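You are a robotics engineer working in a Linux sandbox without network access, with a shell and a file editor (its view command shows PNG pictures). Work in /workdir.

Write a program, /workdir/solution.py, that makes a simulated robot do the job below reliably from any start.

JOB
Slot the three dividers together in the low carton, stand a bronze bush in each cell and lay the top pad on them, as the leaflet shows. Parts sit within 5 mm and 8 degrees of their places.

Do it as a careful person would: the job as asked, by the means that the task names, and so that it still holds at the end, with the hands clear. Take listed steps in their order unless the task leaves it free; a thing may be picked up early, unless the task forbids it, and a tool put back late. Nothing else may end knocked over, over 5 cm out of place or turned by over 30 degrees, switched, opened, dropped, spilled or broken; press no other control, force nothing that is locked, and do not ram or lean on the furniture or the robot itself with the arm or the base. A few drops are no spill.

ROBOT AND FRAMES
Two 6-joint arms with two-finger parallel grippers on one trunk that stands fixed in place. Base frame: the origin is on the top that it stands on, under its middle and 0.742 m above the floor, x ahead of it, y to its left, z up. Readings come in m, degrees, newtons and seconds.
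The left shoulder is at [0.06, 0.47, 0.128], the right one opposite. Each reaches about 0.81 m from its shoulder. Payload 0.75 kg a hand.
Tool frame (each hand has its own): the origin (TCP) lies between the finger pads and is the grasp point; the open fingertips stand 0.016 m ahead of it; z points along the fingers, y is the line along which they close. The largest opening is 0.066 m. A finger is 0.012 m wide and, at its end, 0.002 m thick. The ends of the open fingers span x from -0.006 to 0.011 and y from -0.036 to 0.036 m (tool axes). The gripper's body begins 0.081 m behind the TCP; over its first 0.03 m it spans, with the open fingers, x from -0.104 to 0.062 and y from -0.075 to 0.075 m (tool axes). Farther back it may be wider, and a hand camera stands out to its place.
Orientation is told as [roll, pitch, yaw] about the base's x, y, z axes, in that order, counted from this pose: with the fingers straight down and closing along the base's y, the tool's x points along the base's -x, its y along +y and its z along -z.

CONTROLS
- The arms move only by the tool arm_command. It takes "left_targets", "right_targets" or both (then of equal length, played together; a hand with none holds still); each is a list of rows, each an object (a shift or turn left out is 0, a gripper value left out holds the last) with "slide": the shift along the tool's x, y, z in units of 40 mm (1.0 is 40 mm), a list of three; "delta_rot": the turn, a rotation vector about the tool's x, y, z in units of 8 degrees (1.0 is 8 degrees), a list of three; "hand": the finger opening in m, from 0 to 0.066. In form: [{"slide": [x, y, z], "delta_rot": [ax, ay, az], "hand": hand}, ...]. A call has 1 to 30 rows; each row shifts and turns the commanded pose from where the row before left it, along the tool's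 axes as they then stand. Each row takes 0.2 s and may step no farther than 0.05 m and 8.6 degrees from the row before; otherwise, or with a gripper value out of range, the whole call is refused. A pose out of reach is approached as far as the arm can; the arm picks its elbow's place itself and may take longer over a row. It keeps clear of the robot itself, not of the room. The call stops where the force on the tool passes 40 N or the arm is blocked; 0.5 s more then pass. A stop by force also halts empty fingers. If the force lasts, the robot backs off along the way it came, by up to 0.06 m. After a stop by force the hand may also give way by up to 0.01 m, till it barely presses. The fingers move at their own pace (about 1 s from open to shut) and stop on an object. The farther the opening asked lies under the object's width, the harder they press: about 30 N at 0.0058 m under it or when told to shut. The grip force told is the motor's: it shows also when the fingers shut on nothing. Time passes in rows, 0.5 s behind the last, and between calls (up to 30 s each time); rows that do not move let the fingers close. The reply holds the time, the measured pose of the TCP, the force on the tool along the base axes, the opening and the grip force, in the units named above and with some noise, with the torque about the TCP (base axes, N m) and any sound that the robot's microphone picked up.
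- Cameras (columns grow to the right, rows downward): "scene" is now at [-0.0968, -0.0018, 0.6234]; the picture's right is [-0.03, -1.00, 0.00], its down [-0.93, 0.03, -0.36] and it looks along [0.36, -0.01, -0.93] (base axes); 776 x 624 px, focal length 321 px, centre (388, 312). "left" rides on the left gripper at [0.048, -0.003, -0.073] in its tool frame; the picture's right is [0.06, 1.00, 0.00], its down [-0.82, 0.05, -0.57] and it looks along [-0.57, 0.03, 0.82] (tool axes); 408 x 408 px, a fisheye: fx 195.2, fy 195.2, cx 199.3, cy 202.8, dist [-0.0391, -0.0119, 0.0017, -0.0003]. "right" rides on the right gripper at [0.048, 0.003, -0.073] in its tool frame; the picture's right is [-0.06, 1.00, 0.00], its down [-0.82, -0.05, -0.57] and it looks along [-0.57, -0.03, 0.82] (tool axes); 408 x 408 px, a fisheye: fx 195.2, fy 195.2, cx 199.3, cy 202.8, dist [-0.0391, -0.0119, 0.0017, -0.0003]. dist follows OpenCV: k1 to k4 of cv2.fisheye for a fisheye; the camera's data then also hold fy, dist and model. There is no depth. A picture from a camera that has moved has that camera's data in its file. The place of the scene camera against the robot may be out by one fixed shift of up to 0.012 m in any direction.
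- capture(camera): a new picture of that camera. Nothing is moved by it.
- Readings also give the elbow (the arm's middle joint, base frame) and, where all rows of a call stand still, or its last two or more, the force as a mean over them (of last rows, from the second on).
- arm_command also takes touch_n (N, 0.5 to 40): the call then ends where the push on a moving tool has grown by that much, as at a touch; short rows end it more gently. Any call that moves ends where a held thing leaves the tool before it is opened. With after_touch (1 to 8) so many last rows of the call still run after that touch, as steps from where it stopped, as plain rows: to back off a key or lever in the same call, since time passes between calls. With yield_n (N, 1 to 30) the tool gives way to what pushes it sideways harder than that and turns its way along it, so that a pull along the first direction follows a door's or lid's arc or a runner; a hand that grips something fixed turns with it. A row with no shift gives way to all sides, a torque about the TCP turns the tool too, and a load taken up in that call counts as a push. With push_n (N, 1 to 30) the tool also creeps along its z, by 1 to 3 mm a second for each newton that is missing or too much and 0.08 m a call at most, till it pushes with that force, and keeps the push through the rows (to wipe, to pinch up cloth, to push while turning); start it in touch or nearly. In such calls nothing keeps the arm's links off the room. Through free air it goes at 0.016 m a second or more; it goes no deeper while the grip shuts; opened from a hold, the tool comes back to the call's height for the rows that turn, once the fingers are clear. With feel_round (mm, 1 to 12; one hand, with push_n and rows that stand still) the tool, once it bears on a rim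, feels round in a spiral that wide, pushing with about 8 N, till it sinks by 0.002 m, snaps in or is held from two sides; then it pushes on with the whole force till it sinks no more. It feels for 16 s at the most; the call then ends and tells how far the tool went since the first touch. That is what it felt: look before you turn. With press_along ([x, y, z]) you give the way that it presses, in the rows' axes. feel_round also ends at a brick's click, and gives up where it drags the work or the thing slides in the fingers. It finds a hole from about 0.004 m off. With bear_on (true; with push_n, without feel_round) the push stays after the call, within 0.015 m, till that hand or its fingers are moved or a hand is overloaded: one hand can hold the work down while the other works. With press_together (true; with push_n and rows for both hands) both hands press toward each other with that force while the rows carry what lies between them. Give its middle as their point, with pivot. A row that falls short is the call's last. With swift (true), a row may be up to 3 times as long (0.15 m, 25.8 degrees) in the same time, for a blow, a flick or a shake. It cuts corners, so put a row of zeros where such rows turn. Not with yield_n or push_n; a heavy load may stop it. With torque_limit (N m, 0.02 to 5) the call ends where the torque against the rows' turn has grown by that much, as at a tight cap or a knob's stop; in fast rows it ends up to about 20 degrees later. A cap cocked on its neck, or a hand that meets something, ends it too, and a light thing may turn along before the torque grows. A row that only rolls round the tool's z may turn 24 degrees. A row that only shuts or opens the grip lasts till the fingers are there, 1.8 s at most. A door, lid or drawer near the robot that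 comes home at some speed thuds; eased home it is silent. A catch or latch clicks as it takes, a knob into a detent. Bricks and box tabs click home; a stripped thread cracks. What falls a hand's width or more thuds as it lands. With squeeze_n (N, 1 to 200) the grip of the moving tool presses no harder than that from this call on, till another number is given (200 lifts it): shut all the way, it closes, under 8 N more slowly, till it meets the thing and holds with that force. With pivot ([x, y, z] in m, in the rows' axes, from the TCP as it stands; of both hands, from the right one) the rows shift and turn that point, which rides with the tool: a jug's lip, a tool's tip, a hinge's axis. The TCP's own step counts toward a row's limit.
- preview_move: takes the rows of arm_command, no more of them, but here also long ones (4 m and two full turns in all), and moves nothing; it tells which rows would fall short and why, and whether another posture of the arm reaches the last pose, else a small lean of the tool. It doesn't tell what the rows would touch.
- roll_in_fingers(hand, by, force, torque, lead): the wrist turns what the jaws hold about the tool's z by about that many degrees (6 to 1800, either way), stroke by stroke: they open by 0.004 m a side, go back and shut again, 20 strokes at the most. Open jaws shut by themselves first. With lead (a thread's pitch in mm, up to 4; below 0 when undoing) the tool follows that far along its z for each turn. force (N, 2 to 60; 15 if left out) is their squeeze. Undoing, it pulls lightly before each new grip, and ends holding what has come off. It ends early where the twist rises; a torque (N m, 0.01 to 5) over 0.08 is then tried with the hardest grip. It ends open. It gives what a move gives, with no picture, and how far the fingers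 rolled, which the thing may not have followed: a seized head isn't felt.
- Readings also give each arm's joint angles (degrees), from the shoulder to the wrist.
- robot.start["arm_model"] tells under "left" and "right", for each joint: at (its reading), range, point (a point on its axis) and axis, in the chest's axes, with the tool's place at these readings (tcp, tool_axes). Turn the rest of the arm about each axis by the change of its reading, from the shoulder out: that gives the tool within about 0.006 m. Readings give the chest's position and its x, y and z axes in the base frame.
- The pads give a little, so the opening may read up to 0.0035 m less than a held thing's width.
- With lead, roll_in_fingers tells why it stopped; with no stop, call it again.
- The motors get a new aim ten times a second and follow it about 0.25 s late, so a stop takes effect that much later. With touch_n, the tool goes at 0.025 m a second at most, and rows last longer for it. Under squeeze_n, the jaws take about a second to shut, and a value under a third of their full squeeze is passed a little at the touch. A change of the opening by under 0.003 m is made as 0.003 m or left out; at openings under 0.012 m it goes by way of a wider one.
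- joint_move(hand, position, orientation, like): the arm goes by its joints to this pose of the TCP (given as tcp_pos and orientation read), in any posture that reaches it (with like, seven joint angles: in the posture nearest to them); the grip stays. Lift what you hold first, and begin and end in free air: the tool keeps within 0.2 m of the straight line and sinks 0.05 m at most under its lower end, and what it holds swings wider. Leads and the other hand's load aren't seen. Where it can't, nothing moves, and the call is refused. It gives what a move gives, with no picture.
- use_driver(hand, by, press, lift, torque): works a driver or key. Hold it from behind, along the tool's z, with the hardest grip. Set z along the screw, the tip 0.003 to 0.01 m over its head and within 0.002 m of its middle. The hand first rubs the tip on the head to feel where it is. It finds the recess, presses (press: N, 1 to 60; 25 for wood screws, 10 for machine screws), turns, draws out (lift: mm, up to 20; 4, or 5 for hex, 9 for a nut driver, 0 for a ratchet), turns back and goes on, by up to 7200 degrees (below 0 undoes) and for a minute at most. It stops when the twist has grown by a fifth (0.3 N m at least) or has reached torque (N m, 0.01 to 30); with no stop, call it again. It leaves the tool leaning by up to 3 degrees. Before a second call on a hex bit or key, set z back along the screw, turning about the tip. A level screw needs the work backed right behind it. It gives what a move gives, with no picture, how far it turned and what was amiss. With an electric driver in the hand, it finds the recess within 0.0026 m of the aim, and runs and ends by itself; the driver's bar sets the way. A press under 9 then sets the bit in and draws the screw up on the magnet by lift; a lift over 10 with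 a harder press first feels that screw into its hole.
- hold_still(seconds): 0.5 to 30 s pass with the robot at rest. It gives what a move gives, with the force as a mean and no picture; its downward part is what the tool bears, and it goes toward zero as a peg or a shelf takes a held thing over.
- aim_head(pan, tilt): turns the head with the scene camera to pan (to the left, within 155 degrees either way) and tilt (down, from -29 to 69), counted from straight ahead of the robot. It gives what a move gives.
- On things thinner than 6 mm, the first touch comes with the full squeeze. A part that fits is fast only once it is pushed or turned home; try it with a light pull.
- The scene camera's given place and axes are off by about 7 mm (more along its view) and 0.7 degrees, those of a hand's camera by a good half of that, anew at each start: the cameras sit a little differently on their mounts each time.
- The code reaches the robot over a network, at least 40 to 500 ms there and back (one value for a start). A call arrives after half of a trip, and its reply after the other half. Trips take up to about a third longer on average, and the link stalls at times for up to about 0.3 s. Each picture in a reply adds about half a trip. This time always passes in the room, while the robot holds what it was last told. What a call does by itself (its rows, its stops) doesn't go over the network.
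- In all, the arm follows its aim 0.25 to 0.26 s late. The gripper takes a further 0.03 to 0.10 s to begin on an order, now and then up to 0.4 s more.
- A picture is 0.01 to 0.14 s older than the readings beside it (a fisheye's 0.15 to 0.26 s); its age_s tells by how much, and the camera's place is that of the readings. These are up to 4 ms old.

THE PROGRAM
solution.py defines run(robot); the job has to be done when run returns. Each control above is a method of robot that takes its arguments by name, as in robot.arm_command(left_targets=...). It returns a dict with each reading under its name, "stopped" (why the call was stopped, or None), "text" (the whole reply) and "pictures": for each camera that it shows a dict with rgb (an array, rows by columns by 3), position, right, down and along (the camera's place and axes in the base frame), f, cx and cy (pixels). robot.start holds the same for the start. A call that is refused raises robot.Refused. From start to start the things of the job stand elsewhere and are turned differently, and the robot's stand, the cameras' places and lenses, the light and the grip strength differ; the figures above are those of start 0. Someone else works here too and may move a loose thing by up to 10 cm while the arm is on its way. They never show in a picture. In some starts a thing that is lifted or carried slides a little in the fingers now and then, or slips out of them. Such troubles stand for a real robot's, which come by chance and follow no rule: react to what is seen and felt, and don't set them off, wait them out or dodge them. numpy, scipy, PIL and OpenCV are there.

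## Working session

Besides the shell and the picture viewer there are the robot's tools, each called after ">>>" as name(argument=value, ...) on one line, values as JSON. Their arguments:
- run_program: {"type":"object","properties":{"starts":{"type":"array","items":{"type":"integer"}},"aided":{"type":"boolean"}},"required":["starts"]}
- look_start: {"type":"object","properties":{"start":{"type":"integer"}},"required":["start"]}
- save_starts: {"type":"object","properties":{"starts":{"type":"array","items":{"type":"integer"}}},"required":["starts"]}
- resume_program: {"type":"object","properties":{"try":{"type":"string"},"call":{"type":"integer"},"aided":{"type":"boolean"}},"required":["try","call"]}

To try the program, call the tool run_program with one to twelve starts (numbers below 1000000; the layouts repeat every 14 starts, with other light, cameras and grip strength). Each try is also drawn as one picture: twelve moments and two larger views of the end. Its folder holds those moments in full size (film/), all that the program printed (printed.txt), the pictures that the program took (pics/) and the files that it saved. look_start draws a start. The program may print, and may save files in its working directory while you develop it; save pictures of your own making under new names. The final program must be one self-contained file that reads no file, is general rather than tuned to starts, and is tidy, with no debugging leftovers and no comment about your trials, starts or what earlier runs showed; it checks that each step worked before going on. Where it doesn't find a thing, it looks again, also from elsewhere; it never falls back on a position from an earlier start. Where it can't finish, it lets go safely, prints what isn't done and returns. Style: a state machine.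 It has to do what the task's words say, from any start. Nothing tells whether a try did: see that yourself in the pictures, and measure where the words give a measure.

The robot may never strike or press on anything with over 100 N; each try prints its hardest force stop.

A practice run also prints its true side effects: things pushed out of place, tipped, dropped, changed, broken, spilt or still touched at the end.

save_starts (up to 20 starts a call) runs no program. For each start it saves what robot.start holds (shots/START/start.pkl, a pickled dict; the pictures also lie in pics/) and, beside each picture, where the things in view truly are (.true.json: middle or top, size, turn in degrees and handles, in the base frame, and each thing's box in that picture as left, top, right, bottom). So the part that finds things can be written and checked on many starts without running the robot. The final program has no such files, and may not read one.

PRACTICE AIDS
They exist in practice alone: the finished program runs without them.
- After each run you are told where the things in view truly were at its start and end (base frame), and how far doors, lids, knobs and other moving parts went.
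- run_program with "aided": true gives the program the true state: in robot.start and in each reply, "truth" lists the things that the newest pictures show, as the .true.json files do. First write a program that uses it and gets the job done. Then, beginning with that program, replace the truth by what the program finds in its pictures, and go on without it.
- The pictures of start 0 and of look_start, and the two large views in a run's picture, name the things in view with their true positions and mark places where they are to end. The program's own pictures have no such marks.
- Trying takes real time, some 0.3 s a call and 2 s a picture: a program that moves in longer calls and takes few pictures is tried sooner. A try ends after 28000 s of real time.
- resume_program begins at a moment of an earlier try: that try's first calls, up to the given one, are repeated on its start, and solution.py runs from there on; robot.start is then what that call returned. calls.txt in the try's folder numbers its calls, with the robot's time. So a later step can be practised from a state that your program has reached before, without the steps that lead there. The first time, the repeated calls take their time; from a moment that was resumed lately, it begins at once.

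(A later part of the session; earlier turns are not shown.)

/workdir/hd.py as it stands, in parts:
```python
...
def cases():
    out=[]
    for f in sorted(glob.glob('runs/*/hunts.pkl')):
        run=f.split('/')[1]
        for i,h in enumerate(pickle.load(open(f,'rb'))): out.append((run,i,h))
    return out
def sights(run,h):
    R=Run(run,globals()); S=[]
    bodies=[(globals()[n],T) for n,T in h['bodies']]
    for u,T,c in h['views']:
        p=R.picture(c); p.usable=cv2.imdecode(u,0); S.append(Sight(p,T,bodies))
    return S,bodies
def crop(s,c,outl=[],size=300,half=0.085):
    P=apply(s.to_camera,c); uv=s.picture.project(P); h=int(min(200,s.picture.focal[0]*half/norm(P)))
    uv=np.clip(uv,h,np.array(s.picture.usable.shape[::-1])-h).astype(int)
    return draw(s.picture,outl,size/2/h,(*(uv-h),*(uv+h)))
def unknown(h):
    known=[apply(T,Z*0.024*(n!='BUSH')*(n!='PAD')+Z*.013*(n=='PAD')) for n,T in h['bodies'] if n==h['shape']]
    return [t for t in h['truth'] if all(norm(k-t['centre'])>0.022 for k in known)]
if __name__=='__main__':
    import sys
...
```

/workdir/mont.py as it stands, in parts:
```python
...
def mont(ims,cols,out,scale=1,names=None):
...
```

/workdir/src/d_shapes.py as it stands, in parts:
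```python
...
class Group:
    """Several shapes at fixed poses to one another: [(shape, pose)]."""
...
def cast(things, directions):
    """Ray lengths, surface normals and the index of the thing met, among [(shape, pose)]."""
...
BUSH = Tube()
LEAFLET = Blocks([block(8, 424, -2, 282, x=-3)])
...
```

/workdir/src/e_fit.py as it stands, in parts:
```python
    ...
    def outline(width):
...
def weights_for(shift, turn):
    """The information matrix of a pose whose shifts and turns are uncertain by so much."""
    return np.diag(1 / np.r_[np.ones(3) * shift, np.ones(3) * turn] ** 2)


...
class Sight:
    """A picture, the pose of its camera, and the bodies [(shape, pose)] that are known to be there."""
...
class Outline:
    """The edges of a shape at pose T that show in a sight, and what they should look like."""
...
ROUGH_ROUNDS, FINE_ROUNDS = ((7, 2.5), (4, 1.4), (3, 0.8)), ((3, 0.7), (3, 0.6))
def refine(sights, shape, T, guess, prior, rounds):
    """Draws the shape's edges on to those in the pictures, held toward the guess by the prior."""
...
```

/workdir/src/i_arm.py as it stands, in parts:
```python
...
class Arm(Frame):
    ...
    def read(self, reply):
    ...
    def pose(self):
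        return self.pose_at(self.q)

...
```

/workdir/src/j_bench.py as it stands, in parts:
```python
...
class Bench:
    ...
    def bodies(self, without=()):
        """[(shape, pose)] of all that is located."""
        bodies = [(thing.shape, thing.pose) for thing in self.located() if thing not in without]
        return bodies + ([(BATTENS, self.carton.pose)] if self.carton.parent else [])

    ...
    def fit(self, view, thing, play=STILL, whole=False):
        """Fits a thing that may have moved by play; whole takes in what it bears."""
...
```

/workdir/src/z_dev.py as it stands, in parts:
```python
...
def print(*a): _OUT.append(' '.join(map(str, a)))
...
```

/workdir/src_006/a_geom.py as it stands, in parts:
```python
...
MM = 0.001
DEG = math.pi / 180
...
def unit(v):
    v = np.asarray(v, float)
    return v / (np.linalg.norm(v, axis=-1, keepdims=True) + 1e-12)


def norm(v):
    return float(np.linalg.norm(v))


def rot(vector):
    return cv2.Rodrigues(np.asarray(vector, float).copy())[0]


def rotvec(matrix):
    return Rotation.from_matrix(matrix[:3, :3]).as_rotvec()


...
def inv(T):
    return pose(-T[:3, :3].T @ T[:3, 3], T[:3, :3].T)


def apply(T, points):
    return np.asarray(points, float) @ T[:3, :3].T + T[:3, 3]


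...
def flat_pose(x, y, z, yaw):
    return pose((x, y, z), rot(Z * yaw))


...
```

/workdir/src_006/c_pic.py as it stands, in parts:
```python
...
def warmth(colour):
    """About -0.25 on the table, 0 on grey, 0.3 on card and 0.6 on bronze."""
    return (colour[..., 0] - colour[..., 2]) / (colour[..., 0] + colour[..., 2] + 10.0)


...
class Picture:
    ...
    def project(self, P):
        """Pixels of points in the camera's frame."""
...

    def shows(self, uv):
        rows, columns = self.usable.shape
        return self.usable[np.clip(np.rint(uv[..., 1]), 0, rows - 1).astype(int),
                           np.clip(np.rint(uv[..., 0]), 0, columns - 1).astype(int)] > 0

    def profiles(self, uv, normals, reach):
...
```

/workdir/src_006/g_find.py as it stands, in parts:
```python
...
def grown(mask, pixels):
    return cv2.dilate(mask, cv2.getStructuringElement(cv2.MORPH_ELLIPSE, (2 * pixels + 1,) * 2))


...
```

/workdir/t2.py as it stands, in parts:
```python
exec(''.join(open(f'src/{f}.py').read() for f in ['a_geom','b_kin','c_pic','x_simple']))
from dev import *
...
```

View /workdir/v/m.png

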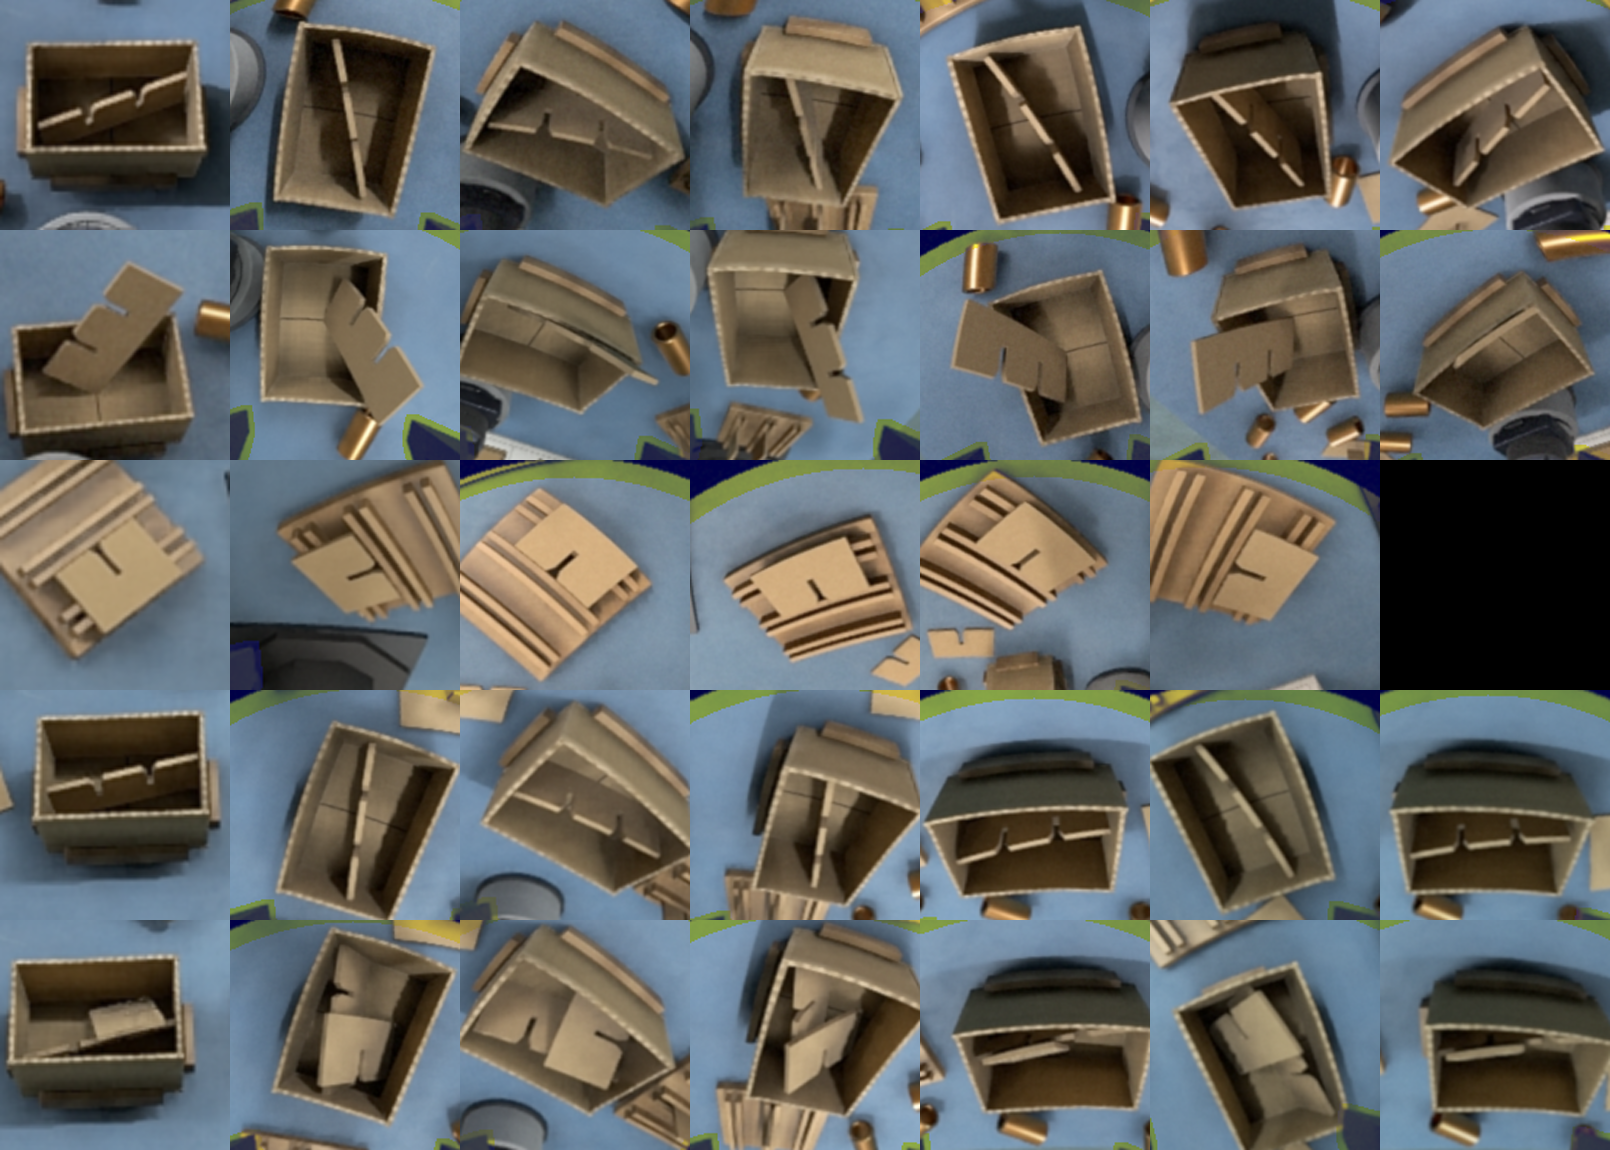

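```bash
cd /workdir && cat > src/g_locate.py <<'E'


# --------------------------------------------------------------------------
# Finding a thing that may lie any way up, from several sights
# --------------------------------------------------------------------------

VOXEL = 2 * MM
VOXELS = np.array([110, 110, 64])
DIRECTIONS = np.array([rot(Z * 2.4 * k) @ (math.sqrt(1 - z * z), 0, z) for k, z in enumerate(np.linspace(0, 1, 64))])
NEAREST_DIRECTION = np.abs((np.moveaxis(np.indices((17, 17, 17)), 0, -1) - 8) @ DIRECTIONS.T).argmax(-1)


def strange_edges(sight):
    """For each pixel, the distance to the nearest edge that no known body accounts for, and its normal."""
    picture = sight.picture
    shade = cv2.GaussianBlur(np.log(picture.rgb + 40), (0, 0), 0.8)
    dx, dy = (cv2.Sobel(shade, cv2.CV_32F, *order) * 125 for order in ((1, 0), (0, 1)))
    edges = cv2.Canny(dx.astype(np.int16), dy.astype(np.int16), 18, 32, L2gradient=True) > 0
    edges &= grown((warmth(picture.rgb) > 0.08).astype(np.uint8), 2) > 0
    channel = np.hypot(dx, dy).argmax(-1)[..., None]
    normals = unit(np.dstack([np.take_along_axis(d, channel, -1) for d in (dx, dy)]))
    spread = np.array(list(itertools.product(np.arange(-2, 2.1, 0.7), np.arange(-3.5, 3.6, 0.7))))
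    known = Outline(Sight(picture, inv(sight.to_camera), []), Group(sight.bodies), inv(sight.to_camera))
    for uv, normal in zip(known.uv, known.normals):
        columns, rows = np.clip(np.rint(uv + spread @ [normal, (normal[1], -normal[0])]).astype(int),
                                0, np.array(edges.shape[::-1]) - 1).T
        edges[rows, columns] &= np.abs(normals[rows, columns] @ normal) < 0.9
    distance, (rows, columns) = ndimage.distance_transform_edt(~edges, return_indices=True)
    return distance, normals[rows, columns]


class Clues:
    """For each voxel round a spot and each direction, how much the sights speak for a strange edge there."""

    def __init__(self, sights, spot):
        self.corner = spot - VOXEL * VOXELS * (0.5, 0.5, 0) - VOXEL * Z
        voxels = np.argwhere(np.pad(np.ones(VOXELS - 2, bool), 1))
        for sight in sights:
            picture = sight.picture
            bare = 1 - grown(((warmth(picture.rgb) > -0.08) | (picture.usable == 0)).astype(np.uint8), 4)
            uv = picture.project(apply(sight.to_camera, self.corner + VOXEL * voxels))
            voxels = voxels[picture.at(uv, bare) == 0]
        self.points = self.corner + VOXEL * voxels
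        votes, voters = np.zeros((len(voxels), len(DIRECTIONS)), np.float32), np.zeros(len(voxels))
        for sight in sights:
            picture, P = sight.picture, apply(sight.to_camera, self.points)
            uv = picture.project(P)
            pixels, which = np.unique(np.rint(uv / 2) @ (2, 2j), return_inverse=True)
            depth = cast(sight.bodies, picture.rays(np.c_[pixels.real, pixels.imag]))[0][which]
            seen = picture.shows(uv) & (np.linalg.norm(P, axis=1) < depth + VOXEL)
            distance, normals = (picture.at(uv, image) for image in strange_edges(sight))
            near = seen & (distance < 4)
            rays = picture.rays(uv[near])
            across = unit(picture.rays(uv[near] + normals[near]) - rays)
            directions = (sight.to_camera[:3, :3] @ DIRECTIONS.T).astype(np.float32)
            votes[near] += (np.exp(-0.5 * ((distance[near, None] / 1.6) ** 2 + (across @ directions / 0.2) ** 2))
                            * (1 - (rays @ directions) ** 8))
            voters += seen
        self.merit = np.r_[votes ** 2 / (voters[:, None] + 2), np.full((1, len(DIRECTIONS)), -1.5)]
        self.index = np.full(VOXELS, -1)
        self.index[tuple(voxels.T)] = np.arange(len(voxels))

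    def rate(self, points, tangents, places, turns):
        """How well an outline fits at each of many places, turned by as many matrices."""
        voxels = np.rint((points @ turns.swapaxes(1, 2) + (places - self.corner)[:, None]) / VOXEL).astype(int)
        headings = np.rint(8 * tangents @ turns.swapaxes(1, 2) + 8).astype(int)
        return self.merit[self.index[tuple(np.clip(voxels, 0, VOXELS - 1).T)], NEAREST_DIRECTION[tuple(headings.T)]].mean(0)

    def guesses(self, shape, count):
        """Distinct poses of a shape that fit best: edges are laid on clues at random, and then shaken."""
        chance = np.random.default_rng(0)
        points, tangents = (each[chance.permutation(len(each))[:0].tolist() or slice(None, None, len(each) // 70)] for each in shape.outline(Z))
        points = points - middle(shape)
        odds = self.merit[:-1].max(1) ** 3 + 1e-9
        clues, edges = chance.choice(len(odds), 60000, p=odds / odds.sum()), chance.integers(len(points), size=60000)
        along = DIRECTIONS[self.merit[clues].argmax(1)] * chance.choice((-1, 1), (len(clues), 1))
        turns = axes_along(along, chance) @ axes_along(tangents[edges], chance).swapaxes(1, 2)
        places = self.points[clues] - (turns @ points[edges, :, None])[..., 0]
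        merits = self.rate(points, tangents, places, turns)
        for kept, reach in ((1500, 1.0), (400, 0.8), (400, 0.5), (150, 0.4), (150, 0.25)):
            best = np.argsort(-merits)[:kept]
            places, turns, merits = places[best], turns[best], merits[best]
            for _ in range(30):
                moved = places + chance.normal(0, 3 * MM * reach, (kept, 3))
                spun = Rotation.from_rotvec(chance.normal(0, 7 * DEG * reach, (kept, 3))).as_matrix() @ turns
                rated = self.rate(points, tangents, moved, spun)
                better = rated > merits
                places[better], turns[better], merits[better] = moved[better], spun[better], rated[better]
        found = [(merits[k], pose(places[k], turns[k]) @ pose(-middle(shape))) for k in np.argsort(-merits)]
        chosen = []
        for merit, T in found:
            if len(chosen) < count and not any(alike(shape, T, U, 6 * MM, 12 * DEG) for _, U in chosen):
                chosen.append((merit, T))
        return chosen


def axes_along(directions, chance):
    """Rotation matrices with these directions as their x axes, rolled at random."""
    across = unit(np.cross(directions, chance.normal(size=directions.shape)))
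    return np.stack([directions, across, np.cross(directions, across)], -1)


def middle(shape):
    corners = np.vstack(shape.hulls)
    return (corners.min(0) + corners.max(0)) / 2


def alike(shape, T, U, shift, turn):
    """Whether two poses of a shape differ by less than a shift and a turn."""
    D = inv(T) @ U
    if shape is BUSH:
        angle = math.acos(min(1.0, abs(D[2, 2])))
    else:
        angle = min(norm(rotvec(D)), norm(rotvec(D @ flat_pose(0, 0, 0, math.pi))))
    return angle < turn and norm(apply(D, middle(shape)) - middle(shape)) < shift


def locate(sights, shape, spot):
    """The best fit of a shape near a spot on the table."""
    prior = weights_for(10 * MM, 20 * DEG)

    def merit(fit):
        return (fit.support - 0.4) * fit.count

    def best_of(poses):
        return max((refine(sights, shape, T, T, prior, ROUGH_ROUNDS[1:]) for T in poses), key=merit).pose

    T = best_of(T for _, T in Clues(sights, spot).guesses(shape, 5))
    upended = pose(middle(shape), rot(X * math.pi)) @ pose(-middle(shape))
    T = best_of([T, T @ upended])
    return refine(sights, shape, T, T, prior, FINE_ROUNDS)
E
python3 - <<'E'
def sub(f,a,b,c=1):
    s=open(f).read(); assert a in s,(f,a); open(f,'w').write(s.replace(a,b,c))
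sub('/workdir/src/c_pic.py',"""    def shows(self, uv):
        rows, columns = self.usable.shape
        return self.usable[np.clip(np.rint(uv[..., 1]), 0, rows - 1).astype(int),
                           np.clip(np.rint(uv[..., 0]), 0, columns - 1).astype(int)] > 0
""","""    def at(self, uv, image):
        rows, columns = self.usable.shape
        return image[np.clip(np.rint(uv[..., 1]), 0, rows - 1).astype(int),
                     np.clip(np.rint(uv[..., 0]), 0, columns - 1).astype(int)]

    def shows(self, uv):
        return self.at(uv, self.usable) > 0
""")
E
cat > ed.py <<'E'
def sub(f,a,b,c=1):
    f='/workdir/'+(f if '.' in f else f'src/{f}.py'); s=open(f).read(); assert a in s,(f,a); open(f,'w').write(s.replace(a,b,c))
E
cat > t30.py <<'E'
from hd import *
import sys,time,multiprocessing as mp
cv2.setNumThreads(1)
C=cases()
def one(k):
    run,i,h=C[k]; U=unknown(h)
    if not U: return None
    S,B=sights(run,h); t=min(U,key=lambda t:norm(t['centre']-h['last'][:3,3])); shape=globals()[h['shape']]
    spot=np.r_[np.array(t['centre'][:2])+np.random.default_rng(k).normal(0,.012,2),h['table'][2,3]]
    for s in S: s.bodies=[(b,T) for b,T in s.bodies if norm(apply(inv(s.to_camera),T[:3,3])-spot)<.25]
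    t0=time.process_time(); f=locate(S,shape,spot); c=apply(f.pose,middle(shape)); t=min(U,key=lambda t:norm(t['centre']-c))
    txt=f"{k} {h['name'][:5]} s{f.support:.2f} n{f.count:.0f} d{((c-t['centre'])/MM).round()} tilt {math.acos(f.pose[2,2])/DEG:.0f}/{t['tilt']} {time.process_time()-t0:.1f}s"
    O=[Outline(s,shape,f.pose) for s in S]; j=int(np.argmax([o.share.sum() for o in O])); im=crop(S[j],c,[O[j]],230); cv2.putText(im,f'{k} {f.support:.2f}',(3,14),0,.5,(0,255,255),1)
    return txt,im
if __name__=='__main__':
    ks=[int(a) for a in sys.argv[1:]] or range(len(C))
    with mp.Pool(2) as p: R=[r for r in p.map(one,ks,1) if r]
    print('\n'.join(r[0] for r in R)); mont([r[1] for r in R],8,'v/m.png')
E
export OMP_NUM_THREADS=1 OPENBLAS_NUM_THREADS=1; time python3 t30.py
```

```text
multiprocessing.pool.RemoteTraceback: 
"""
Traceback (most recent call last):
  File "/workdir/t30.py", line 11, in one
    t0=time.process_time(); f=locate(S,shape,spot); c=apply(f.pose,middle(shape)); t=min(U,key=lambda t:norm(t['centre']-c))
                              ~~~~~~^^^^^^^^^^^^^^
  File "<string>", line 965, in locate
  File "<string>", line 888, in __init__
  File "<string>", line 860, in strange_edges
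  File "<string>", line 545, in __init__
  File "<string>", line 390, in outline
ValueError: need at least one array to concatenate
"""

The above exception was the direct cause of the following exception:

Traceback (most recent call last):
  File "/workdir/t30.py", line 17, in <module>
    with mp.Pool(2) as p: R=[r for r in p.map(one,ks,1) if r]
                                        ~~~~~^^^^^^^^^^
ValueError: need at least one array to concatenate

real	2m18.689s
user	4m10.504s
sys	0m19.381s
```

View /workdir/v/m.png

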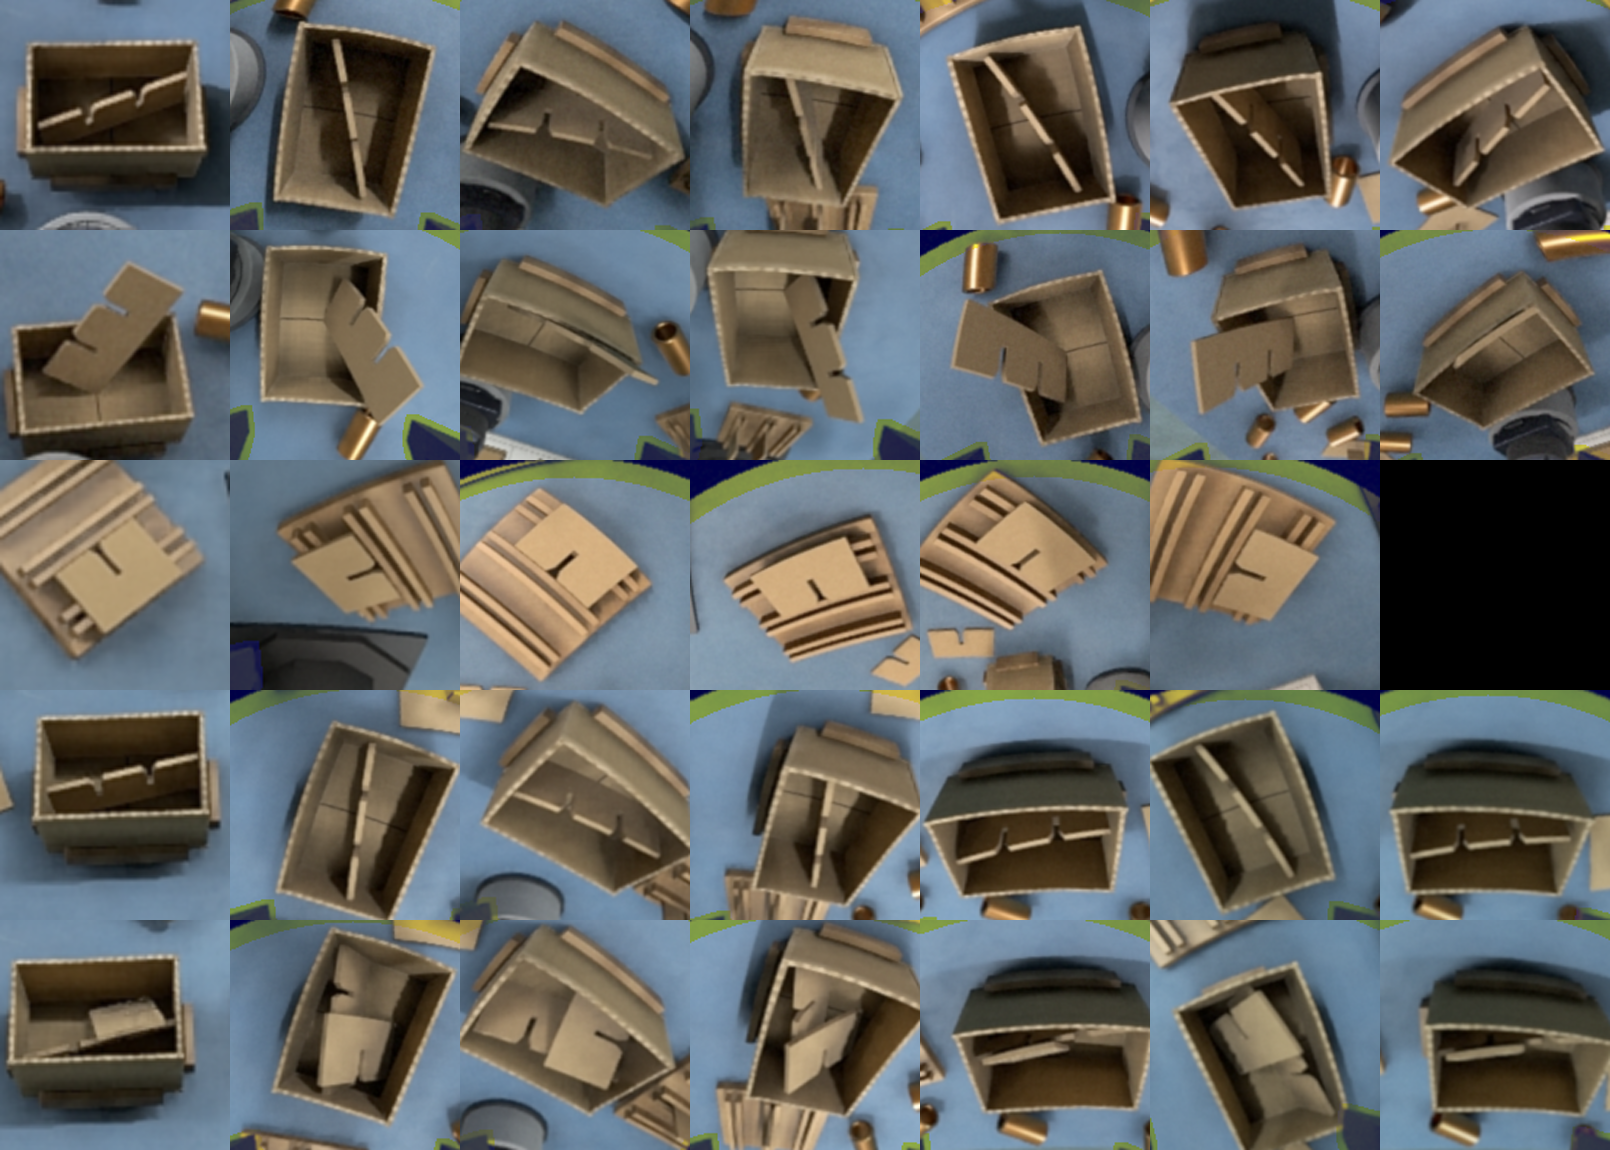

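```bash
cd /workdir && python3 - <<'E'
from ed import sub
sub('g_locate',"""    known = Outline(Sight(picture, inv(sight.to_camera), []), Group(sight.bodies), inv(sight.to_camera))
    for uv, normal in zip(known.uv, known.normals):
        columns, rows = np.clip(np.rint(uv + spread @ [normal, (normal[1], -normal[0])]).astype(int),
                                0, np.array(edges.shape[::-1]) - 1).T
        edges[rows, columns] &= np.abs(normals[rows, columns] @ normal) < 0.9
""","""    for shape, T in sight.bodies:
        known = Outline(sight, shape, inv(sight.to_camera) @ T)
        for uv, normal in zip(known.uv, known.normals):
            near = picture.cells(uv + spread @ [normal, (normal[1], -normal[0])])
            edges[near] &= np.abs(normals[near] @ normal) < 0.9
""")
sub('c_pic',"""    def at(self, uv, image):
        rows, columns = self.usable.shape
        return image[np.clip(np.rint(uv[..., 1]), 0, rows - 1).astype(int),
                     np.clip(np.rint(uv[..., 0]), 0, columns - 1).astype(int)]
""","""    def cells(self, uv):
        rows, columns = self.usable.shape
        return (np.clip(np.rint(uv[..., 1]), 0, rows - 1).astype(int),
                np.clip(np.rint(uv[..., 0]), 0, columns - 1).astype(int))
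""")
sub('c_pic',"self.at(uv, self.usable)","self.usable[self.cells(uv)]")
sub('g_locate',"picture.at(uv, bare)","bare[picture.cells(uv)]")
sub('g_locate',"picture.at(uv, image)","image[picture.cells(uv)]")
sub('g_locate',"each[chance.permutation(len(each))[:0].tolist() or slice(None, None, len(each) // 70)]","each[::len(each) // 70]")
E
export OMP_NUM_THREADS=1 OPENBLAS_NUM_THREADS=1; time python3 t30.py
```

```text
0 short s0.56 n249 d[15.  2.  4.] tilt 22/0 3.4s
1 short s0.76 n327 d[ 3.  2. -1.] tilt 0/0 4.4s
2 short s0.89 n255 d[4. 4. 3.] tilt 0/0 5.7s
3 long  s0.67 n397 d[ 2. -3.  1.] tilt 22/22 5.7s
4 long  s0.82 n379 d[2. 2. 4.] tilt 1/1 6.4s
5 long  s0.68 n545 d[11.  4.  4.] tilt 60/60 5.4s
7 short s0.70 n117 d[12.  2. -0.] tilt 95/90 2.9s
8 short s0.28 n247 d[-127.   23.   17.] tilt 110/1 4.7s
9 short s0.63 n195 d[13.  9.  4.] tilt 49/38 5.4s
10 long  s0.77 n426 d[-4. -2.  2.] tilt 0/0 5.4s
11 short s0.62 n237 d[ 9. -5.  0.] tilt 3/1 3.8s
12 short s0.39 n184 d[ 19.  31. -23.] tilt 87/0 4.5s
13 bush s0.71 n331 d[5. 0. 1.] tilt 89/90 3.3s
14 bush s0.83 n246 d[7. 0. 0.] tilt 1/180 4.9s
15 bush s0.83 n126 d[ 8. -0.  2.] tilt 179/180 3.6s
16 bush s0.85 n234 d[8. 0. 1.] tilt 179/180 4.3s
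17 bush s0.80 n271 d[ 6. -1.  0.] tilt 180/180 5.1s
18 short s0.71 n253 d[ 7. 13.  4.] tilt 21/2 5.3s
19 short s0.87 n222 d[9. 3. 2.] tilt 0/0 5.3s
20 long  s0.85 n372 d[0. 3. 2.] tilt 0/0 6.0s
21 short s0.74 n365 d[0. 2. 2.] tilt 90/90 5.0s
22 short s0.73 n350 d[0. 2. 2.] tilt 89/90 3.1s
23 long  s0.79 n497 d[14. -5.  3.] tilt 1/1 6.5s
24 short s0.58 n411 d[13. -5.  2.] tilt 90/90 6.3s
25 short s0.68 n540 d[13. -5.  3.] tilt 90/90 5.4s
26 long  s0.75 n626 d[ 2. -1.  3.] tilt 0/0 4.8s
27 short s0.69 n491 d[ 1. -2.  4.] tilt 89/90 3.8s
28 short s0.70 n263 d[ 1. -1.  4.] tilt 91/90 6.0s
29 short s0.66 n494 d[ 5. 12. -0.] tilt 89/90 3.6s
30 short s0.83 n198 d[ 4. 13.  1.] tilt 0/0 5.5s
31 short s0.77 n401 d[ 9. 10.  3.] tilt 90/90 5.4s
32 short s0.65 n422 d[10. 10.  3.] tilt 81/82 5.2s
33 long  s0.79 n550 d[ 8. -6.  1.] tilt 10/10 5.1s
34 short s0.49 n300 d[17. -3.  3.] tilt 25/1 3.4s
35 short s0.69 n361 d[67. 42. 13.] tilt 170/0 4.8s
36 long  s0.84 n369 d[11.  8.  3.] tilt 1/1 6.2s
37 short s0.52 n284 d[26. 11.  6.] tilt 35/1 3.2s
38 short s0.85 n238 d[11.  8.  2.] tilt 1/1 6.0s
39 short s0.82 n310 d[ 4. -1.  1.] tilt 0/0 4.1s
40 short s0.69 n352 d[ 4. -1.  0.] tilt 105/106 4.4s
41 long  s0.74 n532 d[-1.  5.  2.] tilt 1/0 4.9s
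42 short s0.74 n328 d[-1.  5.  3.] tilt 1/1 4.1s
43 short s0.74 n350 d[-1.  7.  2.] tilt 90/90 4.9s
44 long  s0.73 n389 d[ 0. -5. -1.] tilt 0/0 4.0s
45 short s0.69 n282 d[ 2. -6.  1.] tilt 23/22 5.6s
46 short s0.65 n284 d[ 2. -5.  0.] tilt 22/22 6.5s
47 long  s0.59 n486 d[-2. -2.  3.] tilt 122/122 3.6s
48 short s0.71 n329 d[-3. -2.  2.] tilt 90/90 5.3s
49 short s0.75 n314 d[-4. -2.  2.] tilt 89/90 4.5s
50 bush s0.74 n168 d[-2.  1.  4.] tilt 91/90 2.1s
51 bush s0.67 n294 d[-5. -0.  4.] tilt 1/0 1.4s
52 bush s0.62 n193 d[-4.  2.  5.] tilt 1/0 1.6s
53 bush s0.71 n417 d[-4.  0.  4.] tilt 1/0 4.8s
54 bush s0.73 n443 d[-4. -0.  4.] tilt 1/0 3.1s
55 bush s0.64 n281 d[-5.  1.  6.] tilt 1/0 1.5s
56 top p s0.75 n464 d[-4.  0.  4.] tilt 2/0 2.8s
real	2m14.249s
user	4m3.693s
sys	0m17.364s
```

View /workdir/v/m.png

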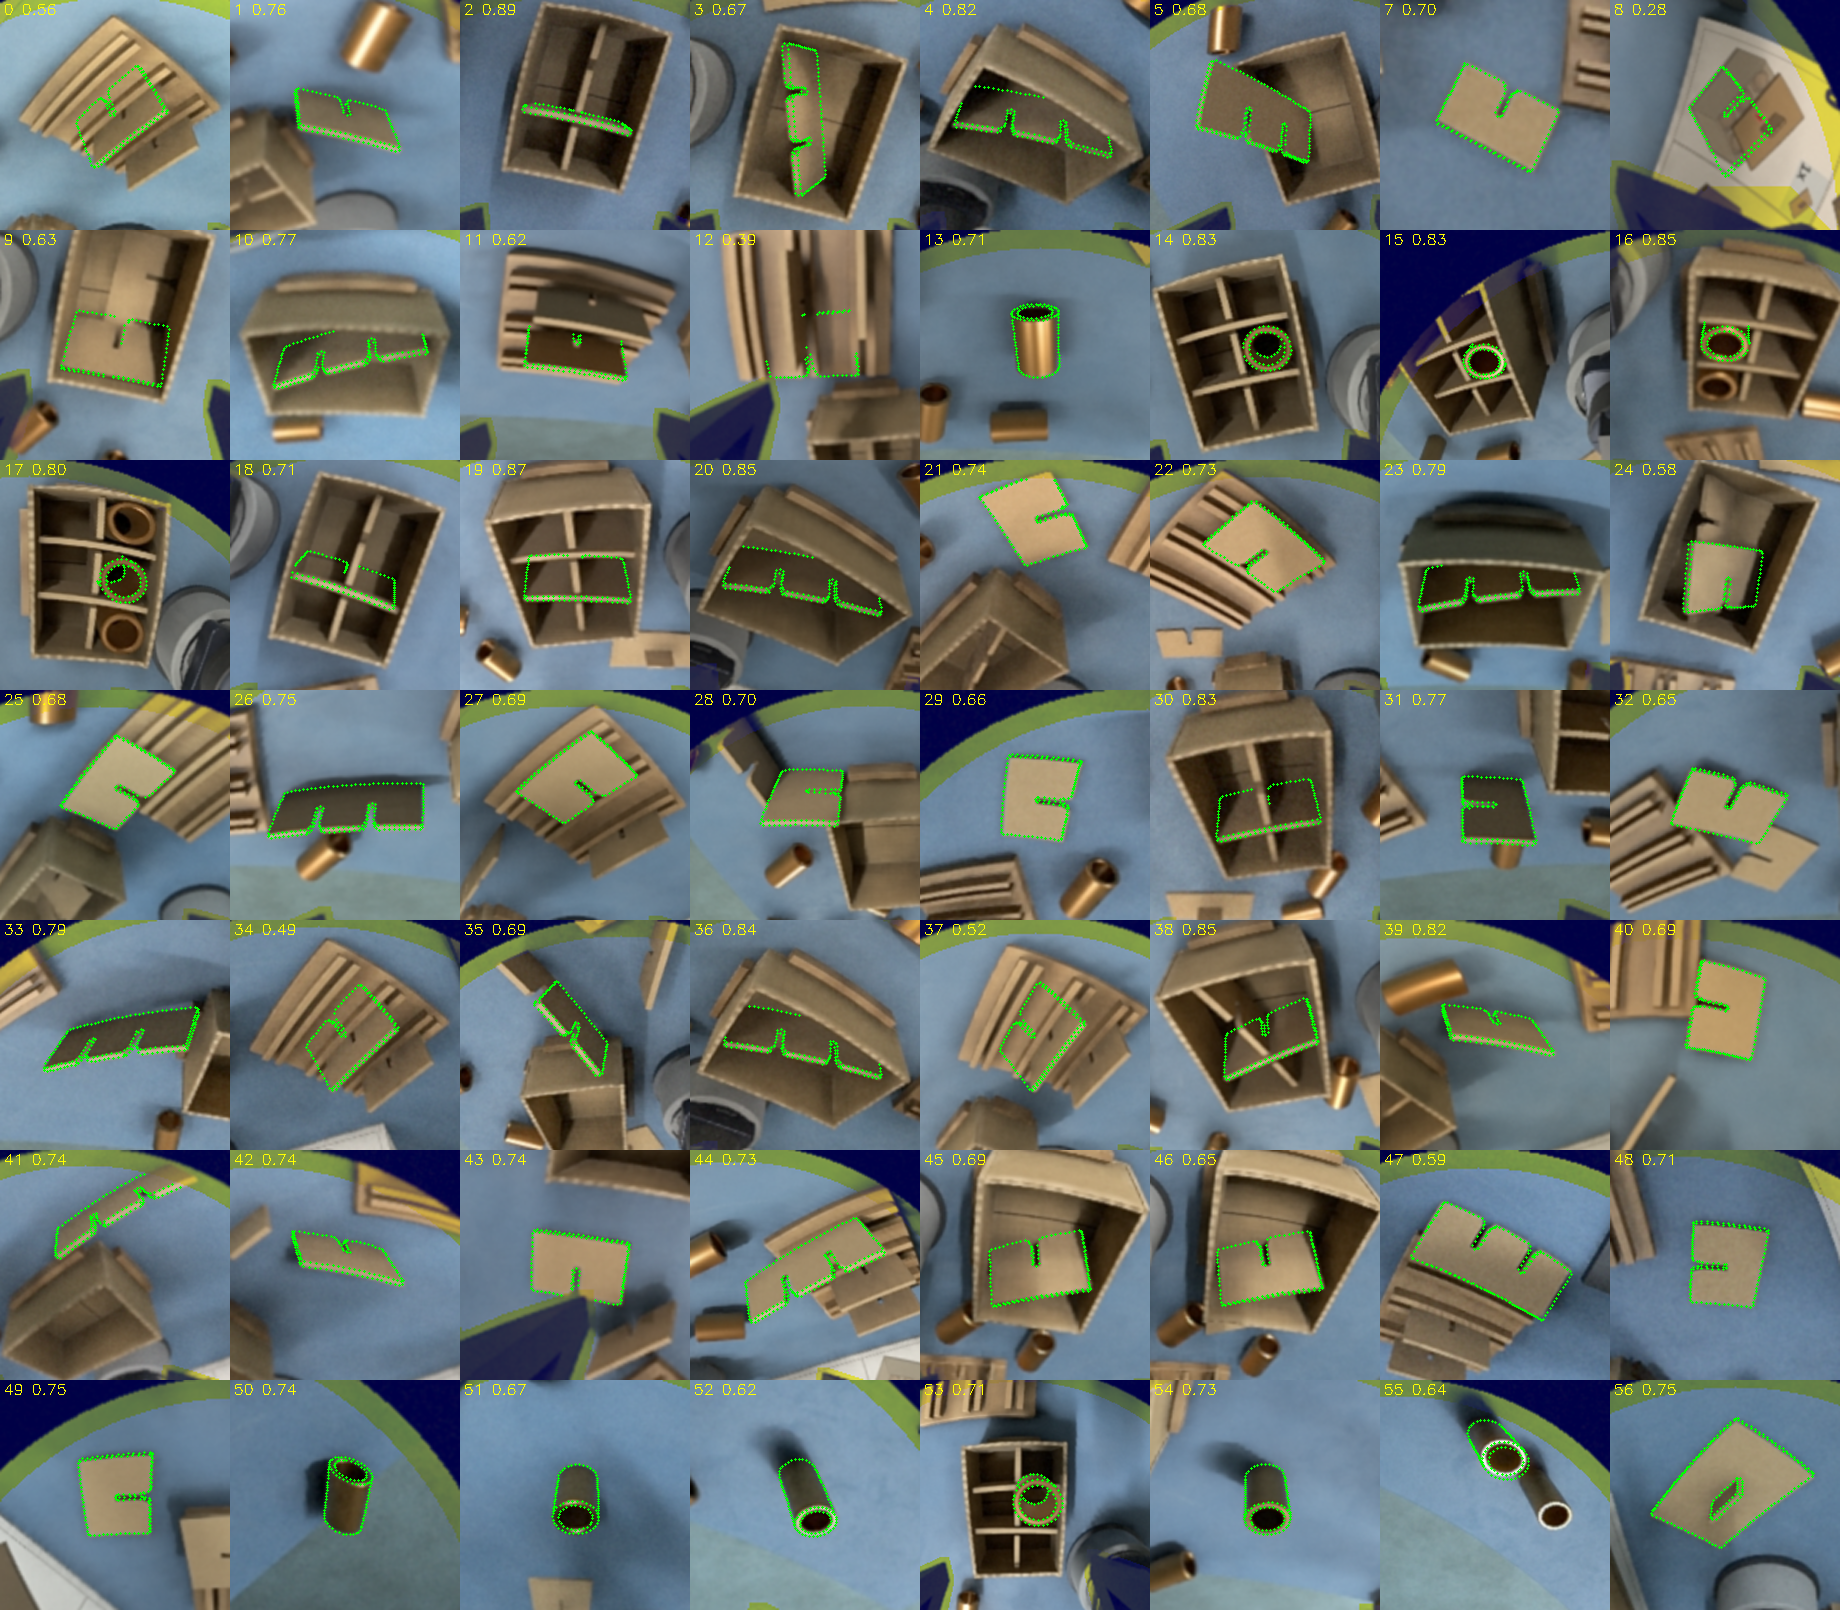

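```bash
cd /workdir && python3 - <<'E'
from ed import sub
sub('g_locate',"""    T = best_of(T for _, T in Clues(sights, spot).guesses(shape, 5))
    upended = pose(middle(shape), rot(X * math.pi)) @ pose(-middle(shape))
    T = best_of([T, T @ upended])
""","""    clues = Clues(sights, spot)
    T = best_of(clues.guesses(shape, 4, np.ones(3)) + clues.guesses(shape, 3, Z))
    T = best_of([T, T @ pose(middle(shape), rot(X * math.pi)) @ pose(-middle(shape))])
""")
sub('g_locate',"def guesses(self, shape, count):","def guesses(self, shape, count, freedom):")
sub('g_locate',"""        places = self.points[clues] - (turns""","""        turns = Rotation.from_rotvec(Rotation.from_matrix(turns).as_rotvec() * freedom).as_matrix()
        places = self.points[clues] - (turns""")
sub('g_locate',"7 * DEG * reach, (kept, 3)))","7 * DEG * reach, (kept, 3)) * freedom)")
sub('g_locate',"""        found = [(merits[k], pose(places[k], turns[k]) @ pose(-middle(shape))) for k in np.argsort(-merits)]
        chosen = []
        for merit, T in found:
            if len(chosen) < count and not any(alike(shape, T, U, 6 * MM, 12 * DEG) for _, U in chosen):
                chosen.append((merit, T))
""","""        chosen = []
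        for k in np.argsort(-merits):
            T = pose(places[k], turns[k]) @ pose(-middle(shape))
            if len(chosen) < count and not any(alike(shape, T, U, 6 * MM, 12 * DEG) for U in chosen):
                chosen.append(T)
""")
sub('t30.py',"    t0=","    for s in S: s.bodies.append((LEAFLET,s.to_camera@h['leaflet']))\n    t0=")
E
export OMP_NUM_THREADS=1 OPENBLAS_NUM_THREADS=1; time python3 t30.py 0 8 11 12 18 34 37 35 3 45
```

```text
0 short s0.76 n207 d[6. 2. 2.] tilt 1/0 4.9s
8 short s0.75 n205 d[13.  5. -1.] tilt 4/1 6.5s
11 short s0.62 n237 d[ 9. -5.  0.] tilt 3/1 5.4s
12 short s0.70 n244 d[12. -4.  1.] tilt 2/0 5.9s
18 short s0.76 n237 d[9. 3. 2.] tilt 179/2 7.3s
34 short s0.77 n211 d[ 7. -4.  1.] tilt 1/1 5.0s
37 short s0.80 n206 d[12.  7.  2.] tilt 1/1 4.3s
35 short s0.69 n361 d[67. 42. 13.] tilt 170/0 6.1s
3 long  s0.67 n396 d[ 2. -3.  1.] tilt 22/22 7.3s
45 short s0.69 n282 d[ 2. -6.  1.] tilt 23/22 6.8s
real	0m32.048s
user	0m56.177s
sys	0m4.868s
```

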